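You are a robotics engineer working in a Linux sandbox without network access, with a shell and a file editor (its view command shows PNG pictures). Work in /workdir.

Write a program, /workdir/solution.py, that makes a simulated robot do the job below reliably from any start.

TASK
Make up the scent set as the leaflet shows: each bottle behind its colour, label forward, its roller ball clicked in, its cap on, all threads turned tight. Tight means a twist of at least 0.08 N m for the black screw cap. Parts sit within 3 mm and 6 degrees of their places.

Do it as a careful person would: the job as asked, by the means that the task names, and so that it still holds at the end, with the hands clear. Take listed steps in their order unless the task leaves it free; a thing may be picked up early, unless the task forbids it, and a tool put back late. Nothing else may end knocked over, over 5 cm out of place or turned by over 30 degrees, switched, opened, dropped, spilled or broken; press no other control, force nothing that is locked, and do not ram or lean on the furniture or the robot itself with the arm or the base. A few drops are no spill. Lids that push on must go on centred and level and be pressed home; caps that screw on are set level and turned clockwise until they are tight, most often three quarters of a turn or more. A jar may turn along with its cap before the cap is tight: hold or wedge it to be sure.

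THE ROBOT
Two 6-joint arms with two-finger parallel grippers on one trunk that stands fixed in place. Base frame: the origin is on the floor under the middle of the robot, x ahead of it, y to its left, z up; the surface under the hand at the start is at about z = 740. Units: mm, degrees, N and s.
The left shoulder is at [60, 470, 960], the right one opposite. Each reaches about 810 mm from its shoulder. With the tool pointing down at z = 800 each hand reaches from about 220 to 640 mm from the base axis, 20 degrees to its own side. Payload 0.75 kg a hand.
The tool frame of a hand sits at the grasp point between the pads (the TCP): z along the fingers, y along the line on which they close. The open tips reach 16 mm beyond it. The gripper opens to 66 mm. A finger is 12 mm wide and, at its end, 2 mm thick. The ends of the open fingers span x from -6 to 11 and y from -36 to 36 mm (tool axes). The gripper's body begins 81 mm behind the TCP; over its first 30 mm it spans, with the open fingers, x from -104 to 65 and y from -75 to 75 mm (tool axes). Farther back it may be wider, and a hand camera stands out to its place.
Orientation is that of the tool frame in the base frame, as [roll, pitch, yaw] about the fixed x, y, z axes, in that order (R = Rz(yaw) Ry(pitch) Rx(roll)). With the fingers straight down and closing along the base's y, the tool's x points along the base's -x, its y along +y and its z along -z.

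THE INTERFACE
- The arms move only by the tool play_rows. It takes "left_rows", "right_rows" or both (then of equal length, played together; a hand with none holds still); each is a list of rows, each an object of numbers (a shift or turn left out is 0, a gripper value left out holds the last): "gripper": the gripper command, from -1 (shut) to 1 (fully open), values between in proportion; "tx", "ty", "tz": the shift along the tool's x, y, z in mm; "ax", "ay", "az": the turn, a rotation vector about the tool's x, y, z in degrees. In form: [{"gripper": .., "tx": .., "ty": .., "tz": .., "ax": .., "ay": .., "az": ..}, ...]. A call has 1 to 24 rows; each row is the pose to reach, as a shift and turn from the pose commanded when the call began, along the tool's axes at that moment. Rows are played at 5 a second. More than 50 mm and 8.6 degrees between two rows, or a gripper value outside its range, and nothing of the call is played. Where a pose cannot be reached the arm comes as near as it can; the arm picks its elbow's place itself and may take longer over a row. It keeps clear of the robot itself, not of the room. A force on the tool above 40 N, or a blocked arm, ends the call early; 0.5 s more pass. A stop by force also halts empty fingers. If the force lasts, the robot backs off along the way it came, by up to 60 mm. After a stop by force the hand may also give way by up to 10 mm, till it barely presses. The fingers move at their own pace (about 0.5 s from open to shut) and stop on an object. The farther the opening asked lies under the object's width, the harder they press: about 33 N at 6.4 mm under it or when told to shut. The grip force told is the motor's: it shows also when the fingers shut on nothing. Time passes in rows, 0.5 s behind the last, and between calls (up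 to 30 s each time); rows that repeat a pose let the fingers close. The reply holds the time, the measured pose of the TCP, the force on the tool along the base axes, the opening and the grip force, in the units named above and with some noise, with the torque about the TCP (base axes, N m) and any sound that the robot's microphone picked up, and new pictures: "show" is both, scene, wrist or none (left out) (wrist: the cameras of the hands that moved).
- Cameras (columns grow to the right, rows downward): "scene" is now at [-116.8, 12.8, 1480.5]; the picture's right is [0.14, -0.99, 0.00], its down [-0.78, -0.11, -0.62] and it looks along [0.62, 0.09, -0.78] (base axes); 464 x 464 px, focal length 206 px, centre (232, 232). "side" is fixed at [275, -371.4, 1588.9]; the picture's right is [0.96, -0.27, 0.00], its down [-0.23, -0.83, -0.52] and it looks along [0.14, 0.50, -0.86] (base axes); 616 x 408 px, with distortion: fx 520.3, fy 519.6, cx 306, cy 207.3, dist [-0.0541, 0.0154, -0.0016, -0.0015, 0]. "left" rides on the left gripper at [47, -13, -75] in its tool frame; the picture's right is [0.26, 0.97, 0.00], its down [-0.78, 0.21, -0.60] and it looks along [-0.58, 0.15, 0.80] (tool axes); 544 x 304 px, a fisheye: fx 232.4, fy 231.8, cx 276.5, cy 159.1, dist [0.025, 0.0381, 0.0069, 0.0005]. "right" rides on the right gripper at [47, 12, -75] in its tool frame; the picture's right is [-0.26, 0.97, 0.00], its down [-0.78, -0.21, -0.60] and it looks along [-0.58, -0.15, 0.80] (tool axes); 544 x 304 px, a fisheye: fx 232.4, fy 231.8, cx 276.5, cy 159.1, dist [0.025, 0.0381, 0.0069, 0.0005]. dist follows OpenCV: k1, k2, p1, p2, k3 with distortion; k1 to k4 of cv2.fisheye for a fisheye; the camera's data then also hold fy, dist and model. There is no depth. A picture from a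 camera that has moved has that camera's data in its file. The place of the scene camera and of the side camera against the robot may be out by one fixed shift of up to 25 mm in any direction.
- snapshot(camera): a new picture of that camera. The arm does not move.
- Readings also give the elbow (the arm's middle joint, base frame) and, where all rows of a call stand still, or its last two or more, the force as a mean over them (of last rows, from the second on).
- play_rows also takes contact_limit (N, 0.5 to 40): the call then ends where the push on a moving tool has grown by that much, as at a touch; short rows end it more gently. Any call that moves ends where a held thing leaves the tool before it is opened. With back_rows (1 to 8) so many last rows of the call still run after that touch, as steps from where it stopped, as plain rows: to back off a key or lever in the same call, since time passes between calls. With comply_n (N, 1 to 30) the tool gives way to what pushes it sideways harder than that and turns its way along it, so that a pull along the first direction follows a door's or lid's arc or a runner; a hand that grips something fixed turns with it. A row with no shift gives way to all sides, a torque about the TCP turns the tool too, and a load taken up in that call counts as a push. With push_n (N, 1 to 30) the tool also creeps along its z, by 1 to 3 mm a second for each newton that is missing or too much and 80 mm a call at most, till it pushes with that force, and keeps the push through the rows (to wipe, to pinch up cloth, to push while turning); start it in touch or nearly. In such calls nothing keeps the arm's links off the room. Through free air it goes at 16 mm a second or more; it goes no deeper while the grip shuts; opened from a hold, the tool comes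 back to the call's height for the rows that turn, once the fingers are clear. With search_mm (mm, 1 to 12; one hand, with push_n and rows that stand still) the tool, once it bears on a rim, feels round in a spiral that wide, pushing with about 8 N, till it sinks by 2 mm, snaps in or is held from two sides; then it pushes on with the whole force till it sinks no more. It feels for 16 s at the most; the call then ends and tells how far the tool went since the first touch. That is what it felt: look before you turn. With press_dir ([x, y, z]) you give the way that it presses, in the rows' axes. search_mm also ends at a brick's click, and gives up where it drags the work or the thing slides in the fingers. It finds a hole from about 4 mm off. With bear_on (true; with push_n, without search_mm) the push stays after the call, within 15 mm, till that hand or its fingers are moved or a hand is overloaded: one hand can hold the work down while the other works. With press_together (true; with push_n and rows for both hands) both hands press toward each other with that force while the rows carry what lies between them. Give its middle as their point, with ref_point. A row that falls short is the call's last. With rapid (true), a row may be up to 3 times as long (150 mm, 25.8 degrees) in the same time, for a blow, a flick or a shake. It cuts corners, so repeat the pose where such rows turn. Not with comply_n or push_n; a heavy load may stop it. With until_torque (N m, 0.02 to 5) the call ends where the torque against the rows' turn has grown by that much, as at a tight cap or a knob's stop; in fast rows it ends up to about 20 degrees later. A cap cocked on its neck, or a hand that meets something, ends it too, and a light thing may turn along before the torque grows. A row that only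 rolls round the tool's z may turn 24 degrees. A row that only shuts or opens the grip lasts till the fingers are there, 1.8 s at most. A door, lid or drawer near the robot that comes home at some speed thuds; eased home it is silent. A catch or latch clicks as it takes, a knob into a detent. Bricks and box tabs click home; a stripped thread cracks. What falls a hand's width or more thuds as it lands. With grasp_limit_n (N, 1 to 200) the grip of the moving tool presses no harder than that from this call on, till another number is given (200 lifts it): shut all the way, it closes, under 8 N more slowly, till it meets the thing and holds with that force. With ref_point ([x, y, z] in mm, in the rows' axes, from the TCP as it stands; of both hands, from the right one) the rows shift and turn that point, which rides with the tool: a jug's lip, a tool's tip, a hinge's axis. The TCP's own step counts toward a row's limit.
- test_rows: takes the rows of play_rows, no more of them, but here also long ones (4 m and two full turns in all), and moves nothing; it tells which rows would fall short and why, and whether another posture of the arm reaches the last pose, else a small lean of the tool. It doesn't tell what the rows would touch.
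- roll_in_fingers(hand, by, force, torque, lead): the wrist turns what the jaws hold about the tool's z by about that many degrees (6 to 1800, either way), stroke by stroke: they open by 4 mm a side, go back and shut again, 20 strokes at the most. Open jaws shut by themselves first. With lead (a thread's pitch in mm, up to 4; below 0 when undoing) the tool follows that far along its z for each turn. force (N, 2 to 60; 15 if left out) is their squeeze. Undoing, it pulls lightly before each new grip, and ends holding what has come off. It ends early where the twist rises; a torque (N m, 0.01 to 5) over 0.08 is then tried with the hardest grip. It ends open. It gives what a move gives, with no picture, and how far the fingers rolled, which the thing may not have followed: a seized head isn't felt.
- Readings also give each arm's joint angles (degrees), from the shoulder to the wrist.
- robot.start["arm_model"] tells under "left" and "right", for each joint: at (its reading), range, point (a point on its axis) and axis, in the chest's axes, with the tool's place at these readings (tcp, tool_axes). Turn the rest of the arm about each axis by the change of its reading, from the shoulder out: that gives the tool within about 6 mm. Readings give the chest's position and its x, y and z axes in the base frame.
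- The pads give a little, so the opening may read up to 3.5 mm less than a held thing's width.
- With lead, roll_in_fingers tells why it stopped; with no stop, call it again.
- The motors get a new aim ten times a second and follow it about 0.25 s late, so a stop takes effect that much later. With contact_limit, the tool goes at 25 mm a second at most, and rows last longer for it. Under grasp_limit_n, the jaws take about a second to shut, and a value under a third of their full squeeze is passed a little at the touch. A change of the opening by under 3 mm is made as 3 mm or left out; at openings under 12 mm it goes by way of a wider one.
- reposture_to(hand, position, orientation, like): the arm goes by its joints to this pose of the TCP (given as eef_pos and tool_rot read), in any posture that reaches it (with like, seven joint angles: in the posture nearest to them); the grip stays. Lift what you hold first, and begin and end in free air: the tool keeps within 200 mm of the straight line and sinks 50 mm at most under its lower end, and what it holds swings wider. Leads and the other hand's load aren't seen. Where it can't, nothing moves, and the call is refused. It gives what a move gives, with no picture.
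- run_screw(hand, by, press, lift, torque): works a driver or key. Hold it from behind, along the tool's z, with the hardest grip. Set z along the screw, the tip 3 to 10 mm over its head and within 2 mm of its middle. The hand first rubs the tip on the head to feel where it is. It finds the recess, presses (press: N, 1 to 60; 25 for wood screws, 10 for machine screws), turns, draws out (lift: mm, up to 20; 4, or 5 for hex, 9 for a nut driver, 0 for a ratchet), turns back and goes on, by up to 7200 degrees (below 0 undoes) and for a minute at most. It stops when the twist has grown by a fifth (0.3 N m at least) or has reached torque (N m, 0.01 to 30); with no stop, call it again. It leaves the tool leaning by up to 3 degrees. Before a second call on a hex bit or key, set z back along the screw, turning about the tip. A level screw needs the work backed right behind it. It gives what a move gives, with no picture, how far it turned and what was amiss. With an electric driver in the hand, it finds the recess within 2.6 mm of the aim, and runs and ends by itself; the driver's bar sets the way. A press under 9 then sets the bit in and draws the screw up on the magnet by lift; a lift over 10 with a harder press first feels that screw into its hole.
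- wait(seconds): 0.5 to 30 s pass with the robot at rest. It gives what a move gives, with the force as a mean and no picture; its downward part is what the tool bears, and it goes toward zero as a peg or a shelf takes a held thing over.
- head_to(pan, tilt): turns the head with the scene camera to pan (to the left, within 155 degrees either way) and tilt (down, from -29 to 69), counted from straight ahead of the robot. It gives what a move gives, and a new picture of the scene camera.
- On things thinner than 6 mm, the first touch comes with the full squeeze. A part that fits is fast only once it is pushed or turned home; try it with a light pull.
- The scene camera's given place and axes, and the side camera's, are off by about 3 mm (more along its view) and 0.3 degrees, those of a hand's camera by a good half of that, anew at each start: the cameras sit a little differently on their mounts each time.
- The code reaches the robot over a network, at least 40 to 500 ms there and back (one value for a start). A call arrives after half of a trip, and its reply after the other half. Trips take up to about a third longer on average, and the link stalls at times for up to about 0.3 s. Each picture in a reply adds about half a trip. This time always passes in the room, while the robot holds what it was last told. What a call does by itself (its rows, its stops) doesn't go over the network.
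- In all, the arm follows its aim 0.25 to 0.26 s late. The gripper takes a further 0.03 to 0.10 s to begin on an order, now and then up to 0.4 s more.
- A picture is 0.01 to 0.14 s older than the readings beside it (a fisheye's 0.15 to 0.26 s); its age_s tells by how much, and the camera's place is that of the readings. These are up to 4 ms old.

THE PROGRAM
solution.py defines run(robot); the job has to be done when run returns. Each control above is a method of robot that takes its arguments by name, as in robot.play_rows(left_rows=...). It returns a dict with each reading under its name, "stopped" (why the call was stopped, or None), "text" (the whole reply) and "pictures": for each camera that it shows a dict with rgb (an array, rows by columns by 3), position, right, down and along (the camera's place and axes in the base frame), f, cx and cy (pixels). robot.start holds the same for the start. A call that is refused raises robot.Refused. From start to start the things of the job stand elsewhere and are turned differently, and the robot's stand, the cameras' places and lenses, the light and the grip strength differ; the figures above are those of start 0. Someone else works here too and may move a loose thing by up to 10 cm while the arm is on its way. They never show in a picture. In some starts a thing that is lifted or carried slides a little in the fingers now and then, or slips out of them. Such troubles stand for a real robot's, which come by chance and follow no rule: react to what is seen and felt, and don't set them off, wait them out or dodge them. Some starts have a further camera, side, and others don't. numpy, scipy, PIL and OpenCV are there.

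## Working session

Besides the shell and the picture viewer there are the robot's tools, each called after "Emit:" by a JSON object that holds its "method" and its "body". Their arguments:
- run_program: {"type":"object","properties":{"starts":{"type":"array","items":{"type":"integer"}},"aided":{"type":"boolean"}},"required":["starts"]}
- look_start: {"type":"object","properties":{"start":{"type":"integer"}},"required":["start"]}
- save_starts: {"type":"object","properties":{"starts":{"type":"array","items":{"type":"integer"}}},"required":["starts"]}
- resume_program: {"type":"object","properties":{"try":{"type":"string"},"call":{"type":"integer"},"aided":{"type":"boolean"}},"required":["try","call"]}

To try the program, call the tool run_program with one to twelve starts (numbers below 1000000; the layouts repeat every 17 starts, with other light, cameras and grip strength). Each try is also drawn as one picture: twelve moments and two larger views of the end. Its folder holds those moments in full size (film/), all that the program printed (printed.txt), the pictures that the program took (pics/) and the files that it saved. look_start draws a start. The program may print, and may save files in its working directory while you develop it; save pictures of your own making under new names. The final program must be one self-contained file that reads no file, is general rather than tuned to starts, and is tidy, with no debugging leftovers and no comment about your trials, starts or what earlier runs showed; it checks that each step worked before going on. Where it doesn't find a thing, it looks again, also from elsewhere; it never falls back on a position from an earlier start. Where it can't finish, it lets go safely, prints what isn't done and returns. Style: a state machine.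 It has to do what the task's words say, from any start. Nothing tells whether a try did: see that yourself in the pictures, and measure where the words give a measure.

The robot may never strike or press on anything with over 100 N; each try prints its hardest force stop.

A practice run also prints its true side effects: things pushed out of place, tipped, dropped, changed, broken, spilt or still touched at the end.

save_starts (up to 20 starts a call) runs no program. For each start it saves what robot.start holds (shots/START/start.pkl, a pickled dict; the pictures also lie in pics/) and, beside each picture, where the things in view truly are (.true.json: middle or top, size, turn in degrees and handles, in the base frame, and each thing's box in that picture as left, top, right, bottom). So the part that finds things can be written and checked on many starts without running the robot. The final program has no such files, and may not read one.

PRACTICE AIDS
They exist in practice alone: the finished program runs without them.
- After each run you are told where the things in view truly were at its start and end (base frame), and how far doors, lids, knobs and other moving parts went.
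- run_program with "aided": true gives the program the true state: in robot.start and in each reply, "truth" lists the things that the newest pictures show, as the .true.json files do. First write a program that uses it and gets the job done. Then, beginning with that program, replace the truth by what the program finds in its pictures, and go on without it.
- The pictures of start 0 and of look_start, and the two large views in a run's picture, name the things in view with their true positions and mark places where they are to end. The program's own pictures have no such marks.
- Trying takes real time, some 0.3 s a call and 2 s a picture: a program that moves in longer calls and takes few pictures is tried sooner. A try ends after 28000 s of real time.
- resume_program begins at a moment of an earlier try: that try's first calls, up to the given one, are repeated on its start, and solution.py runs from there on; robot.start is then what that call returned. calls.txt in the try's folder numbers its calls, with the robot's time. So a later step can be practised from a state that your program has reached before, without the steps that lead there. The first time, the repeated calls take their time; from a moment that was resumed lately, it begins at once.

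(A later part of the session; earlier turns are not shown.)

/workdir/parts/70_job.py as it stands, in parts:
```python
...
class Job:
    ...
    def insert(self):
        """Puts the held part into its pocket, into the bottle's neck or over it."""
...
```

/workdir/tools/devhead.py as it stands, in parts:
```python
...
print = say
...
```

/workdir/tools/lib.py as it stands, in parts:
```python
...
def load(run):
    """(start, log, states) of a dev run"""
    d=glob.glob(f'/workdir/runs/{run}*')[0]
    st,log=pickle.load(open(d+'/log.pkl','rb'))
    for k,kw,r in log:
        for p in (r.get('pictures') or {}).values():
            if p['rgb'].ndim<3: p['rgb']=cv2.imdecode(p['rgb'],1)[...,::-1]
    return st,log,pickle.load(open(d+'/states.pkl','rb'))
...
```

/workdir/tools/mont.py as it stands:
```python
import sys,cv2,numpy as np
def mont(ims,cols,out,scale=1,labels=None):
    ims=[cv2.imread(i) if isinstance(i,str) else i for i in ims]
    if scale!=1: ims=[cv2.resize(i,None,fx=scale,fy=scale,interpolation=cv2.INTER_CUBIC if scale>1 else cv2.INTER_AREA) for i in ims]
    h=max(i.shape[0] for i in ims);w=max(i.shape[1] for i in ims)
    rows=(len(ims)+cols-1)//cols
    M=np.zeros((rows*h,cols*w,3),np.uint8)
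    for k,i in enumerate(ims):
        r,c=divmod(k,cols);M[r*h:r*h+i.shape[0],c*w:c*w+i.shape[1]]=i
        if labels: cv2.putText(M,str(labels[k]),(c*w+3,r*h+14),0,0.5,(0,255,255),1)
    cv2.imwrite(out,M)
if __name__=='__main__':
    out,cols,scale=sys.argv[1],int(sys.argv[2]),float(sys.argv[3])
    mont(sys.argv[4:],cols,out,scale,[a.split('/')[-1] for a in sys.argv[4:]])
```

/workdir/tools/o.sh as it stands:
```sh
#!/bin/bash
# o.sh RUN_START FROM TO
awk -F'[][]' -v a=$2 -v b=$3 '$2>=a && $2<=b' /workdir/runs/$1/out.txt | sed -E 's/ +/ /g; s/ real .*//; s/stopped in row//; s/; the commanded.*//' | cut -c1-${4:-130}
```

```bash
cd /workdir && cat parts/20_arm.py
```

```text
# ---------------------------------------------------------------- the arms

class Arm:
    """One arm. Its joints are springs with dry friction, so the command is led ahead of each joint's aim.

    Poses and joint angles are true ones: the readings plus the offsets that the Survey finds.
    """

    JOINTS = [0, 1, 3, 4, 5, 6]
    STIFFNESS = np.array([65, 240, 230, 15, 40, 10]) * RAD  # N m per degree
    FRICTION = np.array([0.12, 0.9, 0.28, 0.18, 0.25, 0.15])  # how far a sliding joint trails its command, in degrees
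    SCATTER = np.array([0.08, 0.22, 0.3, 0.14, 0.2, 0.18])  # of where it comes to rest
    LIMITS = np.array([[-100, 120], [-60, 67], [33, 165], [-120, 120], [20, 120], [-170, 170]])
    FULL_OPENING = 66.0

    def __init__(self, robot, side):
        self.robot, self.side = robot, side
        self.sign = 1 if side == "left" else -1
        start = robot.start
        model = start["arm_model"][side]
        chest = pose(start["chest position"], np.array(start["chest axes"]).T)
        self._zero = np.array(model["at"])[self.JOINTS]
        self._points = apply(chest, np.array(model["point"])[self.JOINTS])
        self._axes = unit(np.array(model["axis"])[self.JOINTS] @ chest[:3, :3].T)
        self._tool = chest @ pose(model["tcp"], Rotation.from_matrix(np.array(model["tool_axes"]).T).as_matrix())
        self.shoulder = self._points[1]
        self.clockwise = np.eye(6)[5] * np.sign(self._axes[5] @ self._tool[:3, 2])  # a degree of roll, seen from the wrist
        self._points[5], self._axes[5] = self._tool[:3, 3], self._tool[:3, 2] * self.clockwise[5]
        self.offsets, self.sounds = np.zeros(6), ""
        self.read(start)
        self.mount = inverse(self._read_pose) @ camera_pose(start["pictures"][side])
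        self.eye = self.mount.copy()
        self.balance = np.ones(3, np.float32)  # the gains of its camera's colours
        self.command, self.in_step = self.reading.copy(), True  # in step: the robot's own command is known to be this one
        self.sag, self.friction = np.zeros(6), self.FRICTION.copy()  # a joint rests at its command - sag -+ friction
        self._own_sag = self.sag.copy()  # as last found in step and in free air
        self._doubt = np.array([np.diag([1.0, (0.25 * friction) ** 2]) for friction in self.FRICTION])
        self.opening = self.FULL_OPENING

    # kinematics

    def chain(self, q):
        """The tool pose at these joint angles, with each joint's point and axis."""
        R, p = np.eye(3), np.zeros(3)
        points, axes = np.empty((6, 3)), np.empty((6, 3))
        for i, (point, axis) in enumerate(zip(self._points, self._axes)):
            points[i], axes[i] = R @ point + p, R @ axis
            R = R @ rot(axis * (q[i] - self._zero[i]))
            p = points[i] - R @ point
        return pose(p, R) @ self._tool, points, axes

    def forward(self, q):
        return self.chain(q)[0]

    def jacobian(self, q, at=None):
        """The twist of the tool, about the TCP or the point given, for one degree of each joint."""
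        T, points, axes = self.chain(q)
        return np.r_[np.cross(axes, (T[:3, 3] if at is None else at) - points).T * RAD, axes.T]

    def refine(self, T, q):
        """The joint angles near q that give the pose T, or None."""
        q = np.array(q, float)
        for _ in range(25):
            now, points, axes = self.chain(q)
            error = twist_between(now, T)
            if norm(error) < 0.01:
                return q
            J = np.r_[np.cross(axes, now[:3, 3] - points).T * RAD, axes.T]
            step = np.linalg.solve(J.T @ J + 1e-3 * np.eye(6), J.T @ error)
            q += step * min(1, 20 / max(np.abs(step).max(), 1e-9))
        return None

    def solve(self, T):
        """The elbow-up joint angles for T, well inside the joints' ranges, or None."""
        wrist = T[:3, 3] - T[:3, 2] * norm(self._tool[:3, 3] - self._points[4]) - self.shoulder
        upper, fore = norm(self._points[2] - self._points[1]), norm(self._points[4] - self._points[2])
        span = norm(wrist)
        if not 120 < span < upper + fore - 8:
            return None
        crook = np.degrees(np.arccos(300 / upper))
        bend = np.degrees(np.arccos((span ** 2 - upper ** 2 - fore ** 2) / (2 * upper * fore)))
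        rise = np.degrees(np.arccos((span ** 2 + upper ** 2 - fore ** 2) / (2 * span * upper)))
        q = np.array([-self.sign * heading_of(wrist), angle_between(wrist, Z) - rise - crook, bend + crook, 0, 0, 0])
        _, _, axes = self.chain(q)
        along, across = -self.sign * axes[3], axes[4]
        q[3] = self.sign * np.degrees(np.arctan2(-T[:3, 2] @ across, T[:3, 2] @ np.cross(across, along)))
        q[4] = angle_between(along, T[:3, 2])
        now, _, axes = self.chain(q)
        q[5] = wrap(turn_of(T[:3, :3] @ now[:3, :3].T) @ axes[5])
        return self.within_range(self.refine(T, q))

    def within_range(self, q, slack=0.0):
        """These joint angles, or None if one of them is out of its range by more than the slack."""
        fits = q is not None and np.all((q > self.LIMITS[:, 0] - slack) & (q < self.LIMITS[:, 1] + slack))
        return q if fits else None

    # readings

    def read(self, reply):
        key = self.side + "_"
        turn = Rotation.from_euler("xyz", reply[key + "tool_rot"], degrees=True).as_matrix()
        self._read_pose = pose(reply[key + "eef_pos"], turn)
        self.reading = self.joints_for(self._read_pose, np.array(reply[key + "joint angles"])[self.JOINTS])
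        self.width = reply[key + "width"]
        self.push = reply[key + "wrist_force"][2]  # how hard the tool presses down
        self.twist = float(-turn[:, 2] @ reply[key + "wrist_torque"])  # how hard it turns clockwise
        self.sounds += str(reply.get("heard") or "")

    def joints_for(self, read_pose, near):
        q = self.refine(read_pose, near)
        return np.array(near, float) if q is None else q

    @property
    def q(self):
        return self.reading + self.offsets

    @property
    def T(self):
        return self.forward(self.q)

    @property
    def p(self):
        return self.T[:3, 3]

    def bias_for(self, force, at, torque=(0, 0, 0)):
        """How far the command has to lead the joints for the tool to exert this force at a point, and this torque."""
        return self.jacobian(self.q, at).T @ np.r_[np.asarray(force) / RAD / 1000, torque] / self.STIFFNESS

    # motion

    def play(self, commands, opening=None, **options):
        """Sends joint commands as rows. Tells whether all were played, which only a stop that was asked for may prevent."""
        if opening is not None:
            self.opening = float(np.clip(opening, 0, self.FULL_OPENING))
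        for first in range(0, len(commands), 24):
            part = commands[first:first + 24]
            back = inverse(self.forward(self.command))
            rows = []
            for command in part:
                step = back @ self.forward(command)
                values = np.r_[step[:3, 3], turn_of(step)].round(4).tolist()
                rows.append(dict(zip(("tx", "ty", "tz", "ax", "ay", "az"), values)))
                if opening is not None:
                    rows[-1]["gripper"] = 2 * self.opening / self.FULL_OPENING - 1
            reply = self.robot.play_rows(**{self.side + "_rows": rows}, **options)
            self.read(reply)
            self.command = np.array(part[-1])
            if reply["stopped"] or "out of reach" in reply["text"]:
                self.command, self.sag, self.in_step = self.reading.copy(), self._own_sag.copy(), bool(reply["stopped"])
                if "until_torque" in options and not re.search("force on the tool|left the tool|None", str(reply["stopped"])):
                    return False
                raise Trouble(f"the {self.side} arm fell short: {reply['stopped'] or 'out of reach'}")
        return True

    def get_in_step(self):
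        """Commands the present pose outright, since rows are only steps from the last command. For free air."""
        command = self.reading + self._own_sag
        T, like = self.forward(command), np.insert(command, 2, 0).tolist()
        angles = Rotation.from_matrix(T[:3, :3]).as_euler("xyz", degrees=True).tolist()
        self.read(self.robot.reposture_to(hand=self.side, position=T[:3, 3].tolist(), orientation=angles, like=like))
        self.command, self.sag, self.in_step = command, self._own_sag.copy(), True

    def follow(self, path, opening=None, bias=0.0, learn=True):
        """Takes the joints along a path of joint angles, leading each by its friction and by a bias."""
        start = at = self.q
        way, commands = np.zeros(6), []
        for q in np.array(path):
            moving = np.abs(q - at) > 0.02
            way, at = np.where(moving, np.sign(q - at), way), np.where(moving, q, at)
            commands.append(at - self.offsets + self.sag + way * self.friction + bias)
        commands = self._in_short_rows(commands)
        self.play(commands + commands[-1:], opening)
        if learn:
            self._learn_friction(way, norm(self.q - start))

    def shift_command(self, change, pace=8.0, **options):
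        """Changes the joints' commands by so many degrees a row, whatever strain they are under. Tells whether it got there."""
        count = int(np.abs(change).max() / pace) + 1
        commands = list(np.linspace(self.command, self.command + change, count + 1)[1:])
        return self.play(commands + commands[-1:], **options)

    def _in_short_rows(self, commands):
        rows, last = [], self.command
        for command in commands:
            step = twist_between(self.forward(last), self.forward(command))
            count = int(max(norm(step[:3]) / 47, norm(step[3:]) / 8.2, abs(command[5] - last[5]) / 8.2)) + 1
            rows += [last + (command - last) * (i + 1) / count for i in range(count)]
            last = command
        return rows

    def _learn_friction(self, way, travelled):
        """A Kalman step on each joint's sag and friction, which change with the posture."""
        for joint, doubt in enumerate(self._doubt):
            doubt += np.diag([1.0, 0.2 * self.FRICTION[joint]]) ** 2 * (0.015 * travelled + 0.15 * self.SCATTER[joint]) ** 2
            row = np.array([1.0, way[joint]])
            noise = self.SCATTER[joint] + (way[joint] == 0) * 3 * self.FRICTION[joint]
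            gain = doubt @ row / (row @ doubt @ row + noise ** 2)
            surprise = self.command[joint] - self.reading[joint] - self.sag[joint] - way[joint] * self.friction[joint]
            self.in_step &= bool(max(abs(surprise) - (way[joint] == 0) * self.FRICTION[joint], abs(self.sag[joint])) < 2.2)
            self.sag[joint] += gain[0] * surprise
            self.friction[joint] += gain[1] * surprise
            doubt -= np.outer(gain, row @ doubt)
        if self.in_step and travelled > 10:
            self._own_sag = np.clip(self.sag, -1.3, 1.3)

    def line(self, goal, step=40.0, start=None):
        """The joint path of a straight move."""
        q = self.q if start is None else start
        T = self.forward(q)
        twist = twist_between(T, goal)
        count = int(max(norm(twist[:3]) / step, norm(twist[3:]) / 7.5)) + 1
        path = []
        for i in range(count):
            q = self.within_range(self.refine(nudged(T, twist * (i + 1) / count), q), slack=9)
            if q is None:
                raise Trouble(f"the {self.side} arm cannot make a straight move")
            path.append(q)
        return path

    def sweep(self, start, end, step=42.0):
        """The joint path from one posture to another that sags nowhere below its lower end."""
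        fine = np.linspace(start, end, 61)
        poses = [self.forward(q) for q in fine]
        path, last, floor = [], poses[0], min(poses[0][2, 3], poses[-1][2, 3])
        for q, T, after in zip(fine[1:], poses[1:], poses[2:] + [None]):
            ahead = None if after is None else twist_between(last, after)
            if ahead is None or norm(ahead[:3]) > step or norm(ahead[3:]) > 7.8:
                raised = self.refine(shifted(T, Z * (floor - T[2, 3])), q) if T[2, 3] < floor - 1 else None
                path.append(q if raised is None else raised)
                last = T
        return path

    def settle(self, goal, point, within, height, tries=8):
        """Brings a point of the tool to where the goal pose puts it, moving as few joints as will do.

        A joint sticks and then jumps, so a small change is made with a run-up, and as often as it takes to come out right.
        """
        scale = np.array([within, within, height, 1.8, 1.8, 1.5])
        weight = np.array([4, 4, 1, 1, 1, 1])
        aim = apply(goal, point)
        for attempt in range(tries + 1):
            q, now = self.q, apply(self.T, point)
            error = np.r_[aim - now, twist_between(self.T, goal)[3:]] / scale
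            if max(norm(error[:2]), abs(error[2]), norm(error[3:5]), abs(error[5])) < 1:
                return True
            J = self.jacobian(q, now) / scale[:, None]
            for joints in ([4], [0], [0, 4], [0, 1, 4], [0, 1, 2, 4], [0, 1, 2, 3, 4, 5]):
                change = np.zeros(6)
                change[joints] = np.linalg.lstsq(J[:, joints] * weight[:, None], error * weight, rcond=None)[0]
                left = error - J @ change
                if norm(left[:2]) < 0.5 and np.abs(left).max() < 0.8:
                    break
            change *= np.abs(change) > 0.4 * self.SCATTER
            run_up = np.where(np.abs(change) < 1.5 * self.SCATTER, np.sign(change) * 2 * self.SCATTER, 0)
            if attempt < tries:
                self.follow([q - run_up] * 2 + [q + change] if run_up.any() else [q + change])
        return False

    def dipped(self, q, depth):
        """The posture that lies this much lower by the shoulder alone, which leaves the other joints undisturbed."""
        return q - np.eye(6)[1] * depth / self.jacobian(q)[2, 1]

    def rest(self, opening=None):
        """Takes the strain out of the joints where they stand, and moves the fingers."""
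        self.follow([self.q], opening, learn=False)
```

```bash
cd /workdir && tools/o.sh 043_start360 490 532 170; echo; tools/o.sh 043_start346 425 450 170; cat /tmp/a.py; cat tools/fate.py
```

```text
[491] block 0.99 [ 0.09 0.3 0.04 -0. 0. -0.02]
[491] stack cap 0.77 [-0.92 -0.85 -1.26]
[491] == choose green t=769
[491] == examine purple t=769
[491] == fetch purple t=769
[493] see cap 1.0 [-2.37 0.21 0.62 -0. -0. -0. ]
[497] took cap right 23.7 [ 3.78 0.06 30.98] [ 4.74 -0. 30.61]
[498] == insert purple t=781
[500] held 0.98 0.98 [ 0.43 -0.37 -0.9 0.09 1.5 0.03]
[500] block 0.96 [-0.89 -1.78 0.04 0. 0. 0.02]
[500] stack roller ball 0.74 [-1.44 -0.63 -0. ]
[503] held 1.0 1.0 [ 0.01 -0.09 -0.11 0. 0.07 0.05]
[505] dipped [ 0.67 1.57 -0.11] [0. 0. 0.] 10.2 12
[507] held 1.0 1.0 [-0.03 0. 0.01 -0.07 -0.25 -0.01]
[508] dipped [ 0.08 0.52 -0.38] [-0.22 -0.53 0. ] 11.2 13
[510] held 0.98 0.98 [-0.09 -0.04 0.15 0.03 -0.5 -0.11]
[513] dipped [ 0.75 0.95 -0.03] [-0.19 -1.39 0. ] 11.3 12
[515] held 1.0 1.0 [-0.09 0.01 0.05 -0.07 -0.21 -0.17]
[516] dipped [ 0.57 -0.01 -0.19] [-0.44 -1.86 0. ] 9.8 12
[516] Trouble in insert: the cap does not go into its place
[516] == recover purple t=800
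[517] == insert purple t=802
[519] held 0.94 0.94 [-0.23 -0.02 0.12 -0.16 -0.58 -0.06]
[519] block 0.97 [ 0.38 0.25 0.17 0. 0. -0.05]
[519] stack roller ball 0.79 [-1.21 0.05 -0. ]
[522] held 1.0 1.0 [ 0.11 0.01 0.01 0.03 0.13 -0.12]
[523] dipped [ 0.28 -0.81 -0.09] [-1.36 -2.08 0. ] 11.0 11
[525] held 1.0 1.0 [-0.16 -0.01 0.1 0.02 -0.33 -0.06]
[527] STOPPED play_rows  5 (right hand): the force on the tool passed its limit at 364 N (the readings are from after the stop)
[527] HEARD pop, thud, thud, thud, thud
[527] Trouble in insert: the right arm fell short:  5 (right hand): the force on the tool passed its limit at 364 N (the readings are from after the stop)
[527] == recover purple t=811
[528] HEARD thud, thud, thud, thud
[529] HEARD thud, thud, thud, thud
[530] HEARD thud, thud, thud, thud
[530] The cap is not where it was.
[530] == find purple t=815

[425] twist 55.51 0.26 23.1
[426] twist 53.03 0.34 23.1
[430] block 0.86 [ 0.33 -0.29 0.09 0. -0. -0.22]
[430] stack cap 1.0 [ 0.28 -0.52 0.08]
[430] == choose pink t=690
[430] == examine green t=690
[430] == fetch green t=690
[432] see cap 0.6 [ 1.66 1.17 -0.49 0. -0. -0. ]
[436] took cap right 23.4 [ 1.77 0.05 30.47] [ 1. -0. 31.]
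[437] == insert green t=701
[440] held 0.94 0.94 [-0.44 -0.28 -0.01 0.09 -0.89 -0.01]
[440] block 0.96 [-0.46 -0.27 0.13 0. -0. 0. ]
[440] stack roller ball 0.88 [ 0.56 -0.43 -0. ]
[443] held 0.96 0.96 [ 0.03 -0.03 0.01 -0.08 0.05 -0.08]
[447] STOPPED play_rows  5 (right hand): the held thing left the tool
[447] HEARD thud, thud, thud, thud
[447] Trouble in insert: the right arm fell short:  5 (right hand): the held thing left the tool
[447] == recover green t=715
[447] == set_down green t=715
import sys; sys.path.insert(0,'/workdir/tools')
from lib import *
st,log=pickle.load(open('/workdir/runs/'+sys.argv[1]+'/log.pkl','rb'))
for c in range(int(sys.argv[2]),int(sys.argv[3])):
    k,kw,d=log[c-1]
    s='right' if 'right_rows' in kw or kw.get('camera')=='right' else 'left'
    print(c,k,len(kw.get(s+'_rows',[])),d.get(s+'_eef_pos'),d.get(s+'_width'),d.get(s+'_wrist_force'),[l for l in d['text'].split('\n') if 'sound' in l or 'heard' in l],[(t['centre'],t['tilt']) for t in d.get('truth',[]) if sys.argv[4] in t['name'] and t['centre'][2]>831] if k=='snapshot' else '')
# fate.py RUN_START kindword from to : the program's finds beside the truth of the parts of that kind that are not at rest in known places
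import sys; sys.path.insert(0,'/workdir/tools')
from lib import *
import re
run,word,a,b=sys.argv[1],sys.argv[2],int(sys.argv[3]),int(sys.argv[4])
st,log=pickle.load(open(f'/workdir/runs/{run}/log.pkl','rb'))
ev=[];seen=[(t['centre'],t.get('tilt')) for t in st['truth'] if word in t['name']]
for c in range(1,b+1):
    for t in log[c-1][2].get('truth',[]) if c<=len(log) else []:
        if word in t['name'] and not any(norm(np.subtract(t['centre'],s))<5 and abs(t.get('tilt')-u)<10 for s,u in seen):
            seen.append((t['centre'],t.get('tilt')))
            if c>=a: ev.append((c,f"   TRUTH {t['centre']} tilt {t.get('tilt')} yaw {t.get('yaw')}"))
last=''
for l in open(f'/workdir/runs/{run}/out.txt'):
    m=re.match(r'\[(\d+)\]\s+(.*)',l)
    if m and a<=int(m[1])<=b and re.match('found|see |Trouble|took|examine|DROP|HEARD|== set_down|== insert',m[2]) and m[2]!=last: ev.append((int(m[1]),re.sub(r'\s+',' ',m[2])[:100]));last=m[2]
for c,t in sorted(ev,key=lambda e:e[0]): print(c,t)
```

```bash
cd /workdir && ls runs | tr '\n' ' '; echo; cat tools/lib.py; python3 /tmp/a.py 043_start360 519 531 cap | cut -c1-260; python3 /tmp/a.py 043_start346 440 450 cap | cut -c1-260; python3 - <<'E'
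import pickle
st,log=pickle.load(open('/workdir/runs/043_start346/log.pkl','rb'))
for t in log[442][2]['truth']: print(t)
print(log[446][1]); print(log[446][2]['text'])
E
```

```text
003_start0 004_start5 004_start9 005_start5 006_start5 007_start5 008_start14 009_start14 010_start10 010_start13 010_start14 010_start15 010_start16 010_start4 010_start6 010_start7 010_start8 010_start9 011_start0 012_start0 013_start0 014_start0 014_start14 015_start0 016_start0 016_start1 017_start1 018_start1 019_start1 020_start1 021_start1 022_start1 023_start1 024_start1 025_start1 027_start1 029_start187 029_start188 029_start190 029_start192 029_start194 029_start195 029_start197 029_start198 029_start199 029_start200 029_start203 030_start187 030_start190 030_start203 030_start205 030_start209 031_start210 031_start211 031_start212 031_start213 031_start214 031_start215 031_start216 032_start217 032_start218 032_start219 032_start220 032_start221 032_start222 032_start223 032_start224 032_start225 032_start226 032_start231 035_start221 037_start240 037_start241 037_start242 037_start243 037_start244 037_start245 037_start246 037_start247 037_start248 037_start249 037_start250 043_start243 043_start246 043_start308 043_start316 043_start328 043_start332 043_start339 043_start346 043_start357 043_start360 043_start367 043_start372 
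import pickle,sys,time,types,glob,json,os
sys.path.insert(0,'/workdir/tools')
from mont import mont
for _f in sorted(glob.glob('/workdir/parts/*.py')):
    exec(compile(open(_f).read(),_f,'exec'))
np.set_printoptions(precision=2,suppress=True,linewidth=170)
def fake(n): return types.SimpleNamespace(start=pickle.load(open(f'/workdir/shots/{n}/start.pkl','rb')))
def truth(n):
    out=[]
    for f in sorted(glob.glob(f'/workdir/shots/{n}/pics/*.true.json')):
        for t in json.load(open(f))['things']:
            if not any(o['name']==t['name'] and o['centre']==t['centre'] for o in out): out.append(t)
    return out
def canvas(view,s=2,gain=None):
    im=view.rgb[...,::-1].astype(np.float32)
    im=np.clip(im*(gain or min(2.5,0.6/view.exposure)),0,255).astype(np.uint8)
    return cv2.resize(im,None,fx=s,fy=s,interpolation=cv2.INTER_CUBIC)
def dots(im,view,P,col=(0,0,255),s=2,r=0):
    for p in (view.project(np.asarray(P,float))+0.5)*s-0.5:
        x,y=int(round(p[0])),int(round(p[1]))
        if 0<=x<im.shape[1] and 0<=y<im.shape[0]:
            if r: cv2.circle(im,(x,y),r,col,-1)
            else: im[y,x]=col
def draw(im,view,shape,T,col=(0,0,255),s=2,sp=1.0,r=0):
    for P,N,c in shape.edges(T,view.eye,sp): dots(im,view,P,col,s,r)
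def kept(run):
    out=[]
    for k in pickle.load(open(glob.glob(f'/workdir/runs/{run}*/keep.pkl')[0],'rb')):
        v=View(k['picture']);v.T=k['T'];v.tag=k['tag'];v.toolT=k['tool'];v.width=k['width'];v.truth=k['truth'];out.append(v)
    return out
def crop(im,view,P,half,s):
    c=((view.project(np.array(P,float))+.5)*s).astype(int)
    im=cv2.copyMakeBorder(im,600,600,600,600,0);return im[c[1]+600-half:c[1]+600+half,c[0]+600-half:c[0]+600+half].copy()
def replay(n,run='010'):
    """views of a survey run, with the run's final calibration"""
    d=glob.glob(f'/workdir/runs/{run}_start{n}')[0]
    st,log=pickle.load(open(d+'/log.pkl','rb'));P,cal=pickle.load(open(d+'/survey.pkl','rb'))
    r=types.SimpleNamespace(start=st);arms={s:Arm(r,s) for s in('left','right')}
    for a,(o,e) in zip(arms.values(),cal): a.offsets,a.eye=o,e
    V=[];tr=list(st['truth'])
    for k,kw,d in log:
        if 'time' in d:
            for a in arms.values(): a.read(d)
        if k=='snapshot':
            c=kw['camera'];V.append(View(d['pictures'][c],arms.get(c)))
            for t in d['truth']:
                if 'centre' in t and not any(o['name']==t['name'] and norm(np.array(o['centre'])-t['centre'])<5 for o in tr): tr.append(t)
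    g=(P['block'][:3,3]-[t for t in tr if 'marble' in t['name']][0]['centre'])*[1,1,0]
    for t in tr: t['p']=np.array(t['centre'])+g
    return r,arms,P,V,tr
def showfit(shape,T,view,free,s=4,half=140,floor=-1e9):
    im=canvas(view,s);im[cv2.resize(free,None,fx=s,fy=s,interpolation=0)==0]//=2
    for P,N,c in shape.edges(T,view.eye,2.5*norm(T[:3,3]-view.eye)/view.focal[0]):
        off,vis,f=view.find_edges(P,N,c,2,free);ok=f&(abs(off)<1)&(P[:,2]>floor)
        for m,col in((ok,(0,255,0)),(f&~ok,(0,255,255)),(vis&~f,(0,0,255))):
            if m.any(): dots(im,view,P[m],col,s,1)
    return crop(im,view,np.vstack(shape.corners(T)).mean(0)[None][0],half,s)
def load(run):
    """(start, log, states) of a dev run"""
    d=glob.glob(f'/workdir/runs/{run}*')[0]
    st,log=pickle.load(open(d+'/log.pkl','rb'))
    for k,kw,r in log:
        for p in (r.get('pictures') or {}).values():
            if p['rgb'].ndim<3: p['rgb']=cv2.imdecode(p['rgb'],1)[...,::-1]
    return st,log,pickle.load(open(d+'/states.pkl','rb'))
def thaw(blob):
    import io
    names={'robot':None,**{k.name:k for k in [*BOTTLES.values(),ROLLER,CAP]},**{n:v for n,v in globals().items() if isinstance(v,type)}}
    u=pickle.Unpickler(io.BytesIO(blob));u.persistent_load=names.get;return u.load()
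def job_at(run,call):
    st,log,S=load(run);return thaw([s for s in S if s[0]<=call][-1][2]),log
def view_at(job,log,call):
    """the View of the snapshot that was call number `call` (1-based)"""
    for k,kw,d in log[max(0,call-3):call]:
        if 'left_eef_pos' in d:
            for a in job.arms: a.read(d)
    k,kw,d=log[call-1];c=kw['camera'];return View(d['pictures'][c],dict(zip(('left','right'),job.arms)).get(c))
def joint_log(run,side):
    """per call of that arm: (call, rows, command, reading, reply)"""
    st,log,S=load(run);arm=Arm(types.SimpleNamespace(start=st),side);C=arm.forward(arm.reading);cq=arm.reading.copy();out=[]
    for i,(k,kw,d) in enumerate(log):
        if k=='reposture_to' and kw['hand']==side: C=pose(kw['position'],Rotation.from_euler('xyz',kw['orientation'],degrees=True).as_matrix())
        if side+'_rows' not in kw: continue
        r=kw[side+'_rows'][-1];C=C@pose([r.get(x,0) for x in('tx','ty','tz')],rot([r.get(x,0) for x in('ax','ay','az')]));arm.read(d)
        if d['stopped']: C=arm.forward(arm.reading)
        cq=arm.refine(C,arm.reading);out.append((i+1,len(kw[side+'_rows']),cq,arm.reading.copy(),d))
    return out
def held_views(kind):
    for o in pickle.load(open(f'/workdir/v/held_{kind}.pkl','rb')):
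        job=thaw(o['blob']);job.hand.arm.read(o['read']);pic=dict(o['pic']);pic['rgb']=cv2.imdecode(pic['rgb'],1)[...,::-1]
        yield o,job,View(pic,job.hand.arm)
def sheet(ims,n,path='/workdir/v/a.png'):
    ims=list(ims)
    while len(ims)>n and len(ims)%n: ims.append(ims[0]*0)
    cv2.imwrite(path,np.vstack([np.hstack(ims[i:i+n]) for i in range(0,len(ims),n)]))
def shot_view(arm,shot):
    arm.read(shot[1]);pic=dict(shot[2]);pic['rgb']=cv2.imdecode(pic['rgb'],1)[...,::-1];return View(pic,arm)
519 snapshot 0 None None None [] [([266.0, -54.0, 883.0], 1)]
520 play_rows 4 [269.1, -59.3, 873.5] 23.7 [1.0, 0.9, 5.3] [] 
521 play_rows 4 [268.0, -60.6, 858.3] 23.7 [1.3, 1.7, 4.2] [] 
522 snapshot 0 None None None [] [([265.0, -55.0, 847.0], 1)]
523 play_rows 5 [268.5, -60.0, 852.8] 23.7 [-3.2, -8.0, 11.0] [] 
524 play_rows 2 [267.0, -61.1, 856.8] 23.7 [6.2, 13.5, -4.3] [] 
525 snapshot 0 None None None [] [([264.0, -56.0, 846.0], 1)]
526 play_rows 4 [267.1, -59.6, 856.5] 23.7 [1.3, 4.9, -0.2] [] 
527 play_rows 5 [250.0, 40.5, 1009.9] 0.0 [-1.8, 0.9, -0.4] ['heard: pop, thud, thud, thud, thud'] 
528 play_rows 2 [248.9, 43.7, 1015.4] 0.0 [-1.9, -4.8, -4.6] ['heard: thud, thud, thud, thud'] 
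529 play_rows 2 [248.9, 46.3, 1022.4] 14.0 [-1.9, -5.4, -5.0] ['heard: thud, thud, thud, thud'] 
530 play_rows 5 [244.6, 21.0, 1067.4] 14.0 [4.6, 14.9, 1.6] ['heard: thud, thud, thud, thud'] 
440 snapshot 0 None None None [] [([273.0, -52.0, 883.0], 1)]
441 play_rows 4 [266.8, -44.6, 872.4] 23.4 [1.7, 1.1, 5.4] [] 
442 play_rows 4 [266.9, -44.3, 857.4] 23.4 [0.5, 0.5, 4.3] [] 
443 snapshot 0 None None None [] [([271.0, -51.0, 845.0], 1)]
444 play_rows 4 [267.5, -42.3, 856.9] 23.4 [0.6, 2.9, 0.1] [] 
445 play_rows 4 [266.8, -43.5, 855.3] 23.4 [4.8, 9.3, -7.6] [] 
446 play_rows 4 [267.6, -43.8, 858.2] 23.4 [5.0, 11.8, -5.3] [] 
447 play_rows 5 [266.8, -46.0, 848.4] 14.3 [-3.1, -4.5, -1.2] ['heard: thud, thud, thud, thud'] 
448 play_rows 3 [266.1, -46.7, 901.5] 14.3 [0.2, 0.3, -7.1] [] 
449 play_rows 9 [250.8, -228.4, 901.3] 14.3 [7.1, 10.5, -0.6] [] 
{'name': 'marble tester block', 'centre': [279.0, -23.0, 757.0], 'size': [232.0, 72.0, 34.0], 'yaw': 91.0, 'tilt': 0, 'foot_top_z': [740.0, 774.0]}
{'name': 'pink scent bottle', 'centre': [272.0, -105.0, 787.0], 'size': [28.0, 28.0, 75.0], 'yaw': 89.0, 'tilt': 0, 'foot_top_z': [750.0, 825.0]}
{'name': 'green scent bottle', 'centre': [271.0, -51.0, 787.0], 'size': [28.0, 28.0, 75.0], 'yaw': 91.0, 'tilt': 0, 'foot_top_z': [750.0, 825.0]}
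{'name': 'purple scent bottle', 'centre': [269.0, 5.0, 787.0], 'size': [28.0, 28.0, 75.0], 'yaw': 91.0, 'tilt': 0, 'foot_top_z': [750.0, 825.0]}
{'name': 'orange scent bottle', 'centre': [268.0, 60.0, 787.0], 'size': [28.0, 28.0, 75.0], 'yaw': 91.0, 'tilt': 0, 'foot_top_z': [750.0, 825.0]}
{'name': 'roller ball', 'centre': [272.0, -105.0, 829.0], 'size': [16.0, 16.0, 24.0], 'yaw': 159.0, 'tilt': 0, 'foot_top_z': [817.0, 841.0]}
{'name': 'black screw cap', 'centre': [272.0, -105.0, 829.0], 'size': [25.0, 25.0, 33.0], 'yaw': -119.0, 'tilt': 0, 'foot_top_z': [813.0, 846.0]}
{'name': 'roller ball', 'centre': [271.0, -51.0, 829.0], 'size': [16.0, 16.0, 24.0], 'yaw': 141.0, 'tilt': 0, 'foot_top_z': [817.0, 841.0]}
{'name': 'black screw cap', 'centre': [271.0, -51.0, 845.0], 'size': [25.0, 25.0, 33.0], 'yaw': 167.0, 'tilt': 1, 'foot_top_z': [828.0, 861.0]}
{'name': 'roller ball', 'centre': [269.0, 5.0, 829.0], 'size': [16.0, 16.0, 24.0], 'yaw': -114.0, 'tilt': 0, 'foot_top_z': [817.0, 841.0]}
{'name': 'black screw cap', 'centre': [528.0, -124.0, 769.0], 'size': [25.0, 25.0, 33.0], 'yaw': -84.0, 'tilt': 0, 'foot_top_z': [753.0, 786.0]}
{'name': 'roller ball', 'centre': [268.0, 60.0, 829.0], 'size': [16.0, 16.0, 24.0], 'yaw': -6.0, 'tilt': 0, 'foot_top_z': [817.0, 841.0]}
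{'name': 'black screw cap', 'centre': [579.0, -131.0, 769.0], 'size': [25.0, 25.0, 33.0], 'yaw': -84.0, 'tilt': 0, 'foot_top_z': [753.0, 786.0]}
{'name': 'blue work board', 'centre': [477.0, 117.0, 752.0], 'size': [600.0, 190.0, 24.0], 'yaw': -84.0, 'tilt': 0, 'foot_top_z': [740.0, 764.0]}
{'name': 'towel', 'centre': [610.0, 571.0, 766.0], 'corners': [[540.0, 503.0, 765.0], [671.0, 462.0, 748.0], [650.0, 688.0, 743.0], [609.0, 690.0, 759.0]], 'top_z': 806.0, 'own_corners': [[626.0, 479.0, 743.0], [672.0, 572.0, 743.0], [650.0, 688.0, 743.0], [566.0, 488.0, 773.0]], 'lies_open': 0.2}
{'right_rows': [{'tx': 2.3468, 'ty': 2.1748, 'tz': 15.8279, 'ax': -0.7332, 'ay': 1.511, 'az': -0.1109}, {'tx': 3.1199, 'ty': 2.6193, 'tz': 18.9546, 'ax': -0.9077, 'ay': 1.8532, 'az': -0.1166}, {'tx': 3.9118, 'ty': 3.0732, 'tz': 22.0753, 'ax': -1.0822, 'ay': 2.1954, 'az': -0.1223}, {'tx': 4.7224, 'ty': 3.5366, 'tz': 25.1898, 'ax': -1.2567, 'ay': 2.5377, 'az': -0.128}, {'tx': 4.7224, 'ty': 3.5366, 'tz': 25.1898, 'ax': -1.2567, 'ay': 2.5377, 'az': -0.128}]}
time: 714.7
left_eef_pos: [335.3, 426.8, 992.9]
left_tool_rot: [-173.8, 2.4, -178.2]
left_wrist_force: [3.1, -0.8, 2.8]
left_wrist_torque: [0.15, 0.26, -0.05]
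left_width: 40.9
left_grasp_force: 0.1
left_joint angles: [4.7, -15.7, 0.0, 119.9, 6.2, 72.8, 4.6]
left_elbow: [36.1, 472.0, 1265.1]
right_eef_pos: [266.8, -46.0, 848.4]
right_tool_rot: [-178.8, 0.1, -88.2]
right_wrist_force: [-3.1, -4.5, -1.2]
right_wrist_torque: [0.3, -0.24, 0.09]
right_width: 14.3
right_grasp_force: 32.9
right_joint angles: [64.4, 30.6, 0.0, 87.2, -1.2, 61.6, -26.8]
right_elbow: [148.1, -285.9, 1187.9]
right joints allow a turn about the tool's z of: [200.0, -140.0]
chest position: [-0.0, -0.2, 960.2]
chest axes: [[1.0, 0.0, 0.0], [0.0, 1.0, 0.0], [0.0, 0.0, 1.0]]
head pan, tilt: [6.2, 42.4]
heard: thud, thud, thud, thud
stopped in row 5 (right hand): the held thing left the tool; the commanded pose is now the measured one
```

```bash
cd /workdir && cat > tools/t_rel.py <<'E'
# for each cap insertion: the cap's yaw against the bottle's at the last close view before it went on
import sys; sys.path.insert(0,'/workdir/tools')
import pickle,glob,os,re,numpy as np
wrap=lambda a:(a+180)%360-180
rows=[]
for d in sorted(sum([glob.glob(f'/workdir/runs/{r}*') for r in sys.argv[1:]],[])):
    if not os.path.exists(d+'/log.pkl'): continue
    st,log=pickle.load(open(d+'/log.pkl','rb'))
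    L=[(int(m[1]),m[2]) for m in (re.match(r'\[(\d+)\]\s+(.*)',l) for l in open(d+'/out.txt')) if m]
    kind=None
    for i,(c,t) in enumerate(L):
        if t.startswith('took'): kind=t.split()[1]
        if t.startswith('== insert') and kind=='cap':
            e,nxt=next(((c2,t2) for c2,t2 in L[i+1:] if t2.startswith('==')),(len(log),'end'))
            heard=[c2 for c2,t2 in L[i+1:] if c2<=e+3 and t2.startswith('HEARD')]
            if 'recover' in nxt and not heard: continue
            last=None
            for k in range(c,min(e,len(log))):
                if log[k][0]=='snapshot':
                    T=log[k][2].get('truth',[])
                    caps=[x for x in T if 'cap' in x['name'] and x['centre'][2]>835]
                    if caps:
                        b=min((x for x in T if 'bottle' in x['name']),key=lambda x:np.hypot(*(np.subtract(x['centre'],caps[0]['centre'])[:2])),default=None)
                        if b: last=(k+1,caps[0],b)
            if not last: continue
            k,cap,b=last
            after=None
            for k2 in range(e,min(e+8,len(log))):
                if log[k2][0]=='snapshot':
                    cs=[x for x in log[k2][2].get('truth',[]) if 'cap' in x['name'] and np.hypot(*(np.subtract(x['centre'],b['centre'])[:2]))<25]
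                    after=cs[0] if cs else None;break
            rows.append((wrap(cap['yaw']-b['yaw']),os.path.basename(d),k,cap['yaw'],b['yaw'],cap['tilt'],None if after is None else (after['centre'][2],wrap(after['yaw']-cap['yaw']),after['tilt']),heard))
    del log
pickle.dump(rows,open('/workdir/v/rel.pkl','wb'))
E
python3 tools/t_rel.py 029 030 031 032 037 043; python3 - <<'E'
import pickle
R=sorted(pickle.load(open('/workdir/v/rel.pkl','rb')),key=lambda r:r[0])
print(len(R))
print(' '.join(f"{r[0]:.0f}/{r[3]:.0f}:{r[6][0]-800:.0f}" for r in R if r[6] and r[6][2]<6 and not r[7]))
for r in R:
    if not r[6] or r[6][2]>=6 or r[7]: print(r)
E
```

```text
218
-164/-90:37 -162/-70:37 -150/-62:37 -137/-49:37 -137/-49:37 -136/-49:37 -136/-49:37 -136/-44:37 -134/-45:37 -133/-48:37 -132/-49:37 -131/-47:37 -131/-37:37 -130/-37:37 -128/-37:37 -128/-37:37 -128/-38:37 -128/-38:37 -125/-51:37 -124/-32:37 -119/-36:37 -118/-38:37 -117/-34:37 -117/-34:37 -116/-32:37 -115/-36:37 -114/-35:37 -114/-35:37 -113/-20:29 -110/-36:37 -110/-17:37 -110/-33:37 -109/-17:37 -109/-29:37 -109/-32:37 -108/-15:37 -107/-19:37 -106/-19:37 -106/-19:37 -106/-18:37 -104/-15:37 -104/-16:37 -104/166:37 -104/165:37 -104/-16:37 -103/-15:37 -103/169:37 -103/-15:37 -103/-26:37 -103/159:37 -103/-16:37 -100/-21:37 -100/-20:37 -99/-20:37 -99/-20:37 -97/-5:37 -96/-22:37 -96/-16:37 -95/175:37 -95/-2:37 -95/172:37 -95/171:37 -94/-1:37 -94/-1:37 -94/-1:37 -94/173:37 -94/172:37 -93/-1:37 -91/179:37 -90/-11:37 -88/0:37 -88/0:37 -82/6:37 -80/0:37 -80/-3:37 -78/15:37 -64/27:37 -63/25:37 -62/31:37 -45/34:37 -28/63:37 -16/75:37 -15/78:37 -14/77:37 -10/-104:37 6/-84:37 8/-79:37 14/93:37 15/-83:37 16/-71:37 18/-79:37 28/-62:37 28/-62:37 29/-61:37 31/-57:37 31/-57:37 31/-57:37 32/-56:37 32/-61:37 32/-58:37 33/-60:37 33/-58:37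 33/-56:37 35/-59:37 36/-51:37 37/-51:37 39/-55:37 39/-48:37 43/-47:37 43/-47:37 43/-46:37 43/-45:37 44/129:37 44/-46:37 46/-42:37 46/-48:37 46/-42:37 46/-41:37 46/-42:37 46/-41:37 46/-45:37 47/-47:37 47/-47:37 47/-39:37 47/-46:37 47/-40:37 47/-40:37 47/-43:37 47/-46:37 47/-40:37 47/-42:37 48/-48:37 48/-39:37 48/-49:37 48/-46:37 49/-47:37 49/-47:37 49/-48:37 49/-48:37 50/-48:37 56/-34:37 56/-37:37 56/-38:37 56/-38:37 57/-37:37 57/-31:37 58/-38:37 58/-31:37 58/-30:37 59/-35:37 60/-30:37 61/-29:37 61/-26:37 61/-33:37 62/-26:37 62/-26:37 62/-26:37 62/-28:37 62/-32:37 62/-26:37 62/-36:37 62/-36:37 62/-29:37 65/155:37 71/-19:37 74/-14:37 74/-16:37 75/163:37 76/-12:37 76/-10:37 76/-11:37 76/-15:37 77/-17:37 77/-11:37 77/-9:37 77/-16:37 77/-13:37 77/-10:37 77/-18:37 77/-11:37 77/-21:37 77/-11:37 77/-10:37 78/-18:37 78/-18:37 78/-13:37 78/-20:37 79/-14:37 81/-6:37 81/-6:37 89/1:37 94/-3:37 94/-3:37 95/-2:37 96/9:37 98/9:37 101/7:37 102/9:37 102/8:37 102/8:37 106/-167:37 123/36:37 136/49:37 138/-130:37 146/58:37 150/60:37 167/-15:37 168/78:37 168/106:29 169/-112:37
(-130.0, '043_start346', 471, -37.0, 93.0, 1, None, [])
(-122.0, '031_start216', 383, -29.0, 93.0, 2, None, [])
(-104.0, '032_start221', 279, -16.0, 88.0, 1, (843.0, -7.0, 41), [])
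(-104.0, '037_start243', 454, 162.0, -94.0, 1, None, [])
(-91.0, '032_start218', 533, -179.0, -88.0, 2, (843.0, -2.0, 26), [])
(-77.0, '029_start198', 442, -3.0, 74.0, 3, None, [])
(31.0, '043_start360', 525, -57.0, -88.0, 1, None, [527, 528, 529, 530])
(76.0, '043_start346', 443, 167.0, 91.0, 1, None, [447])
```

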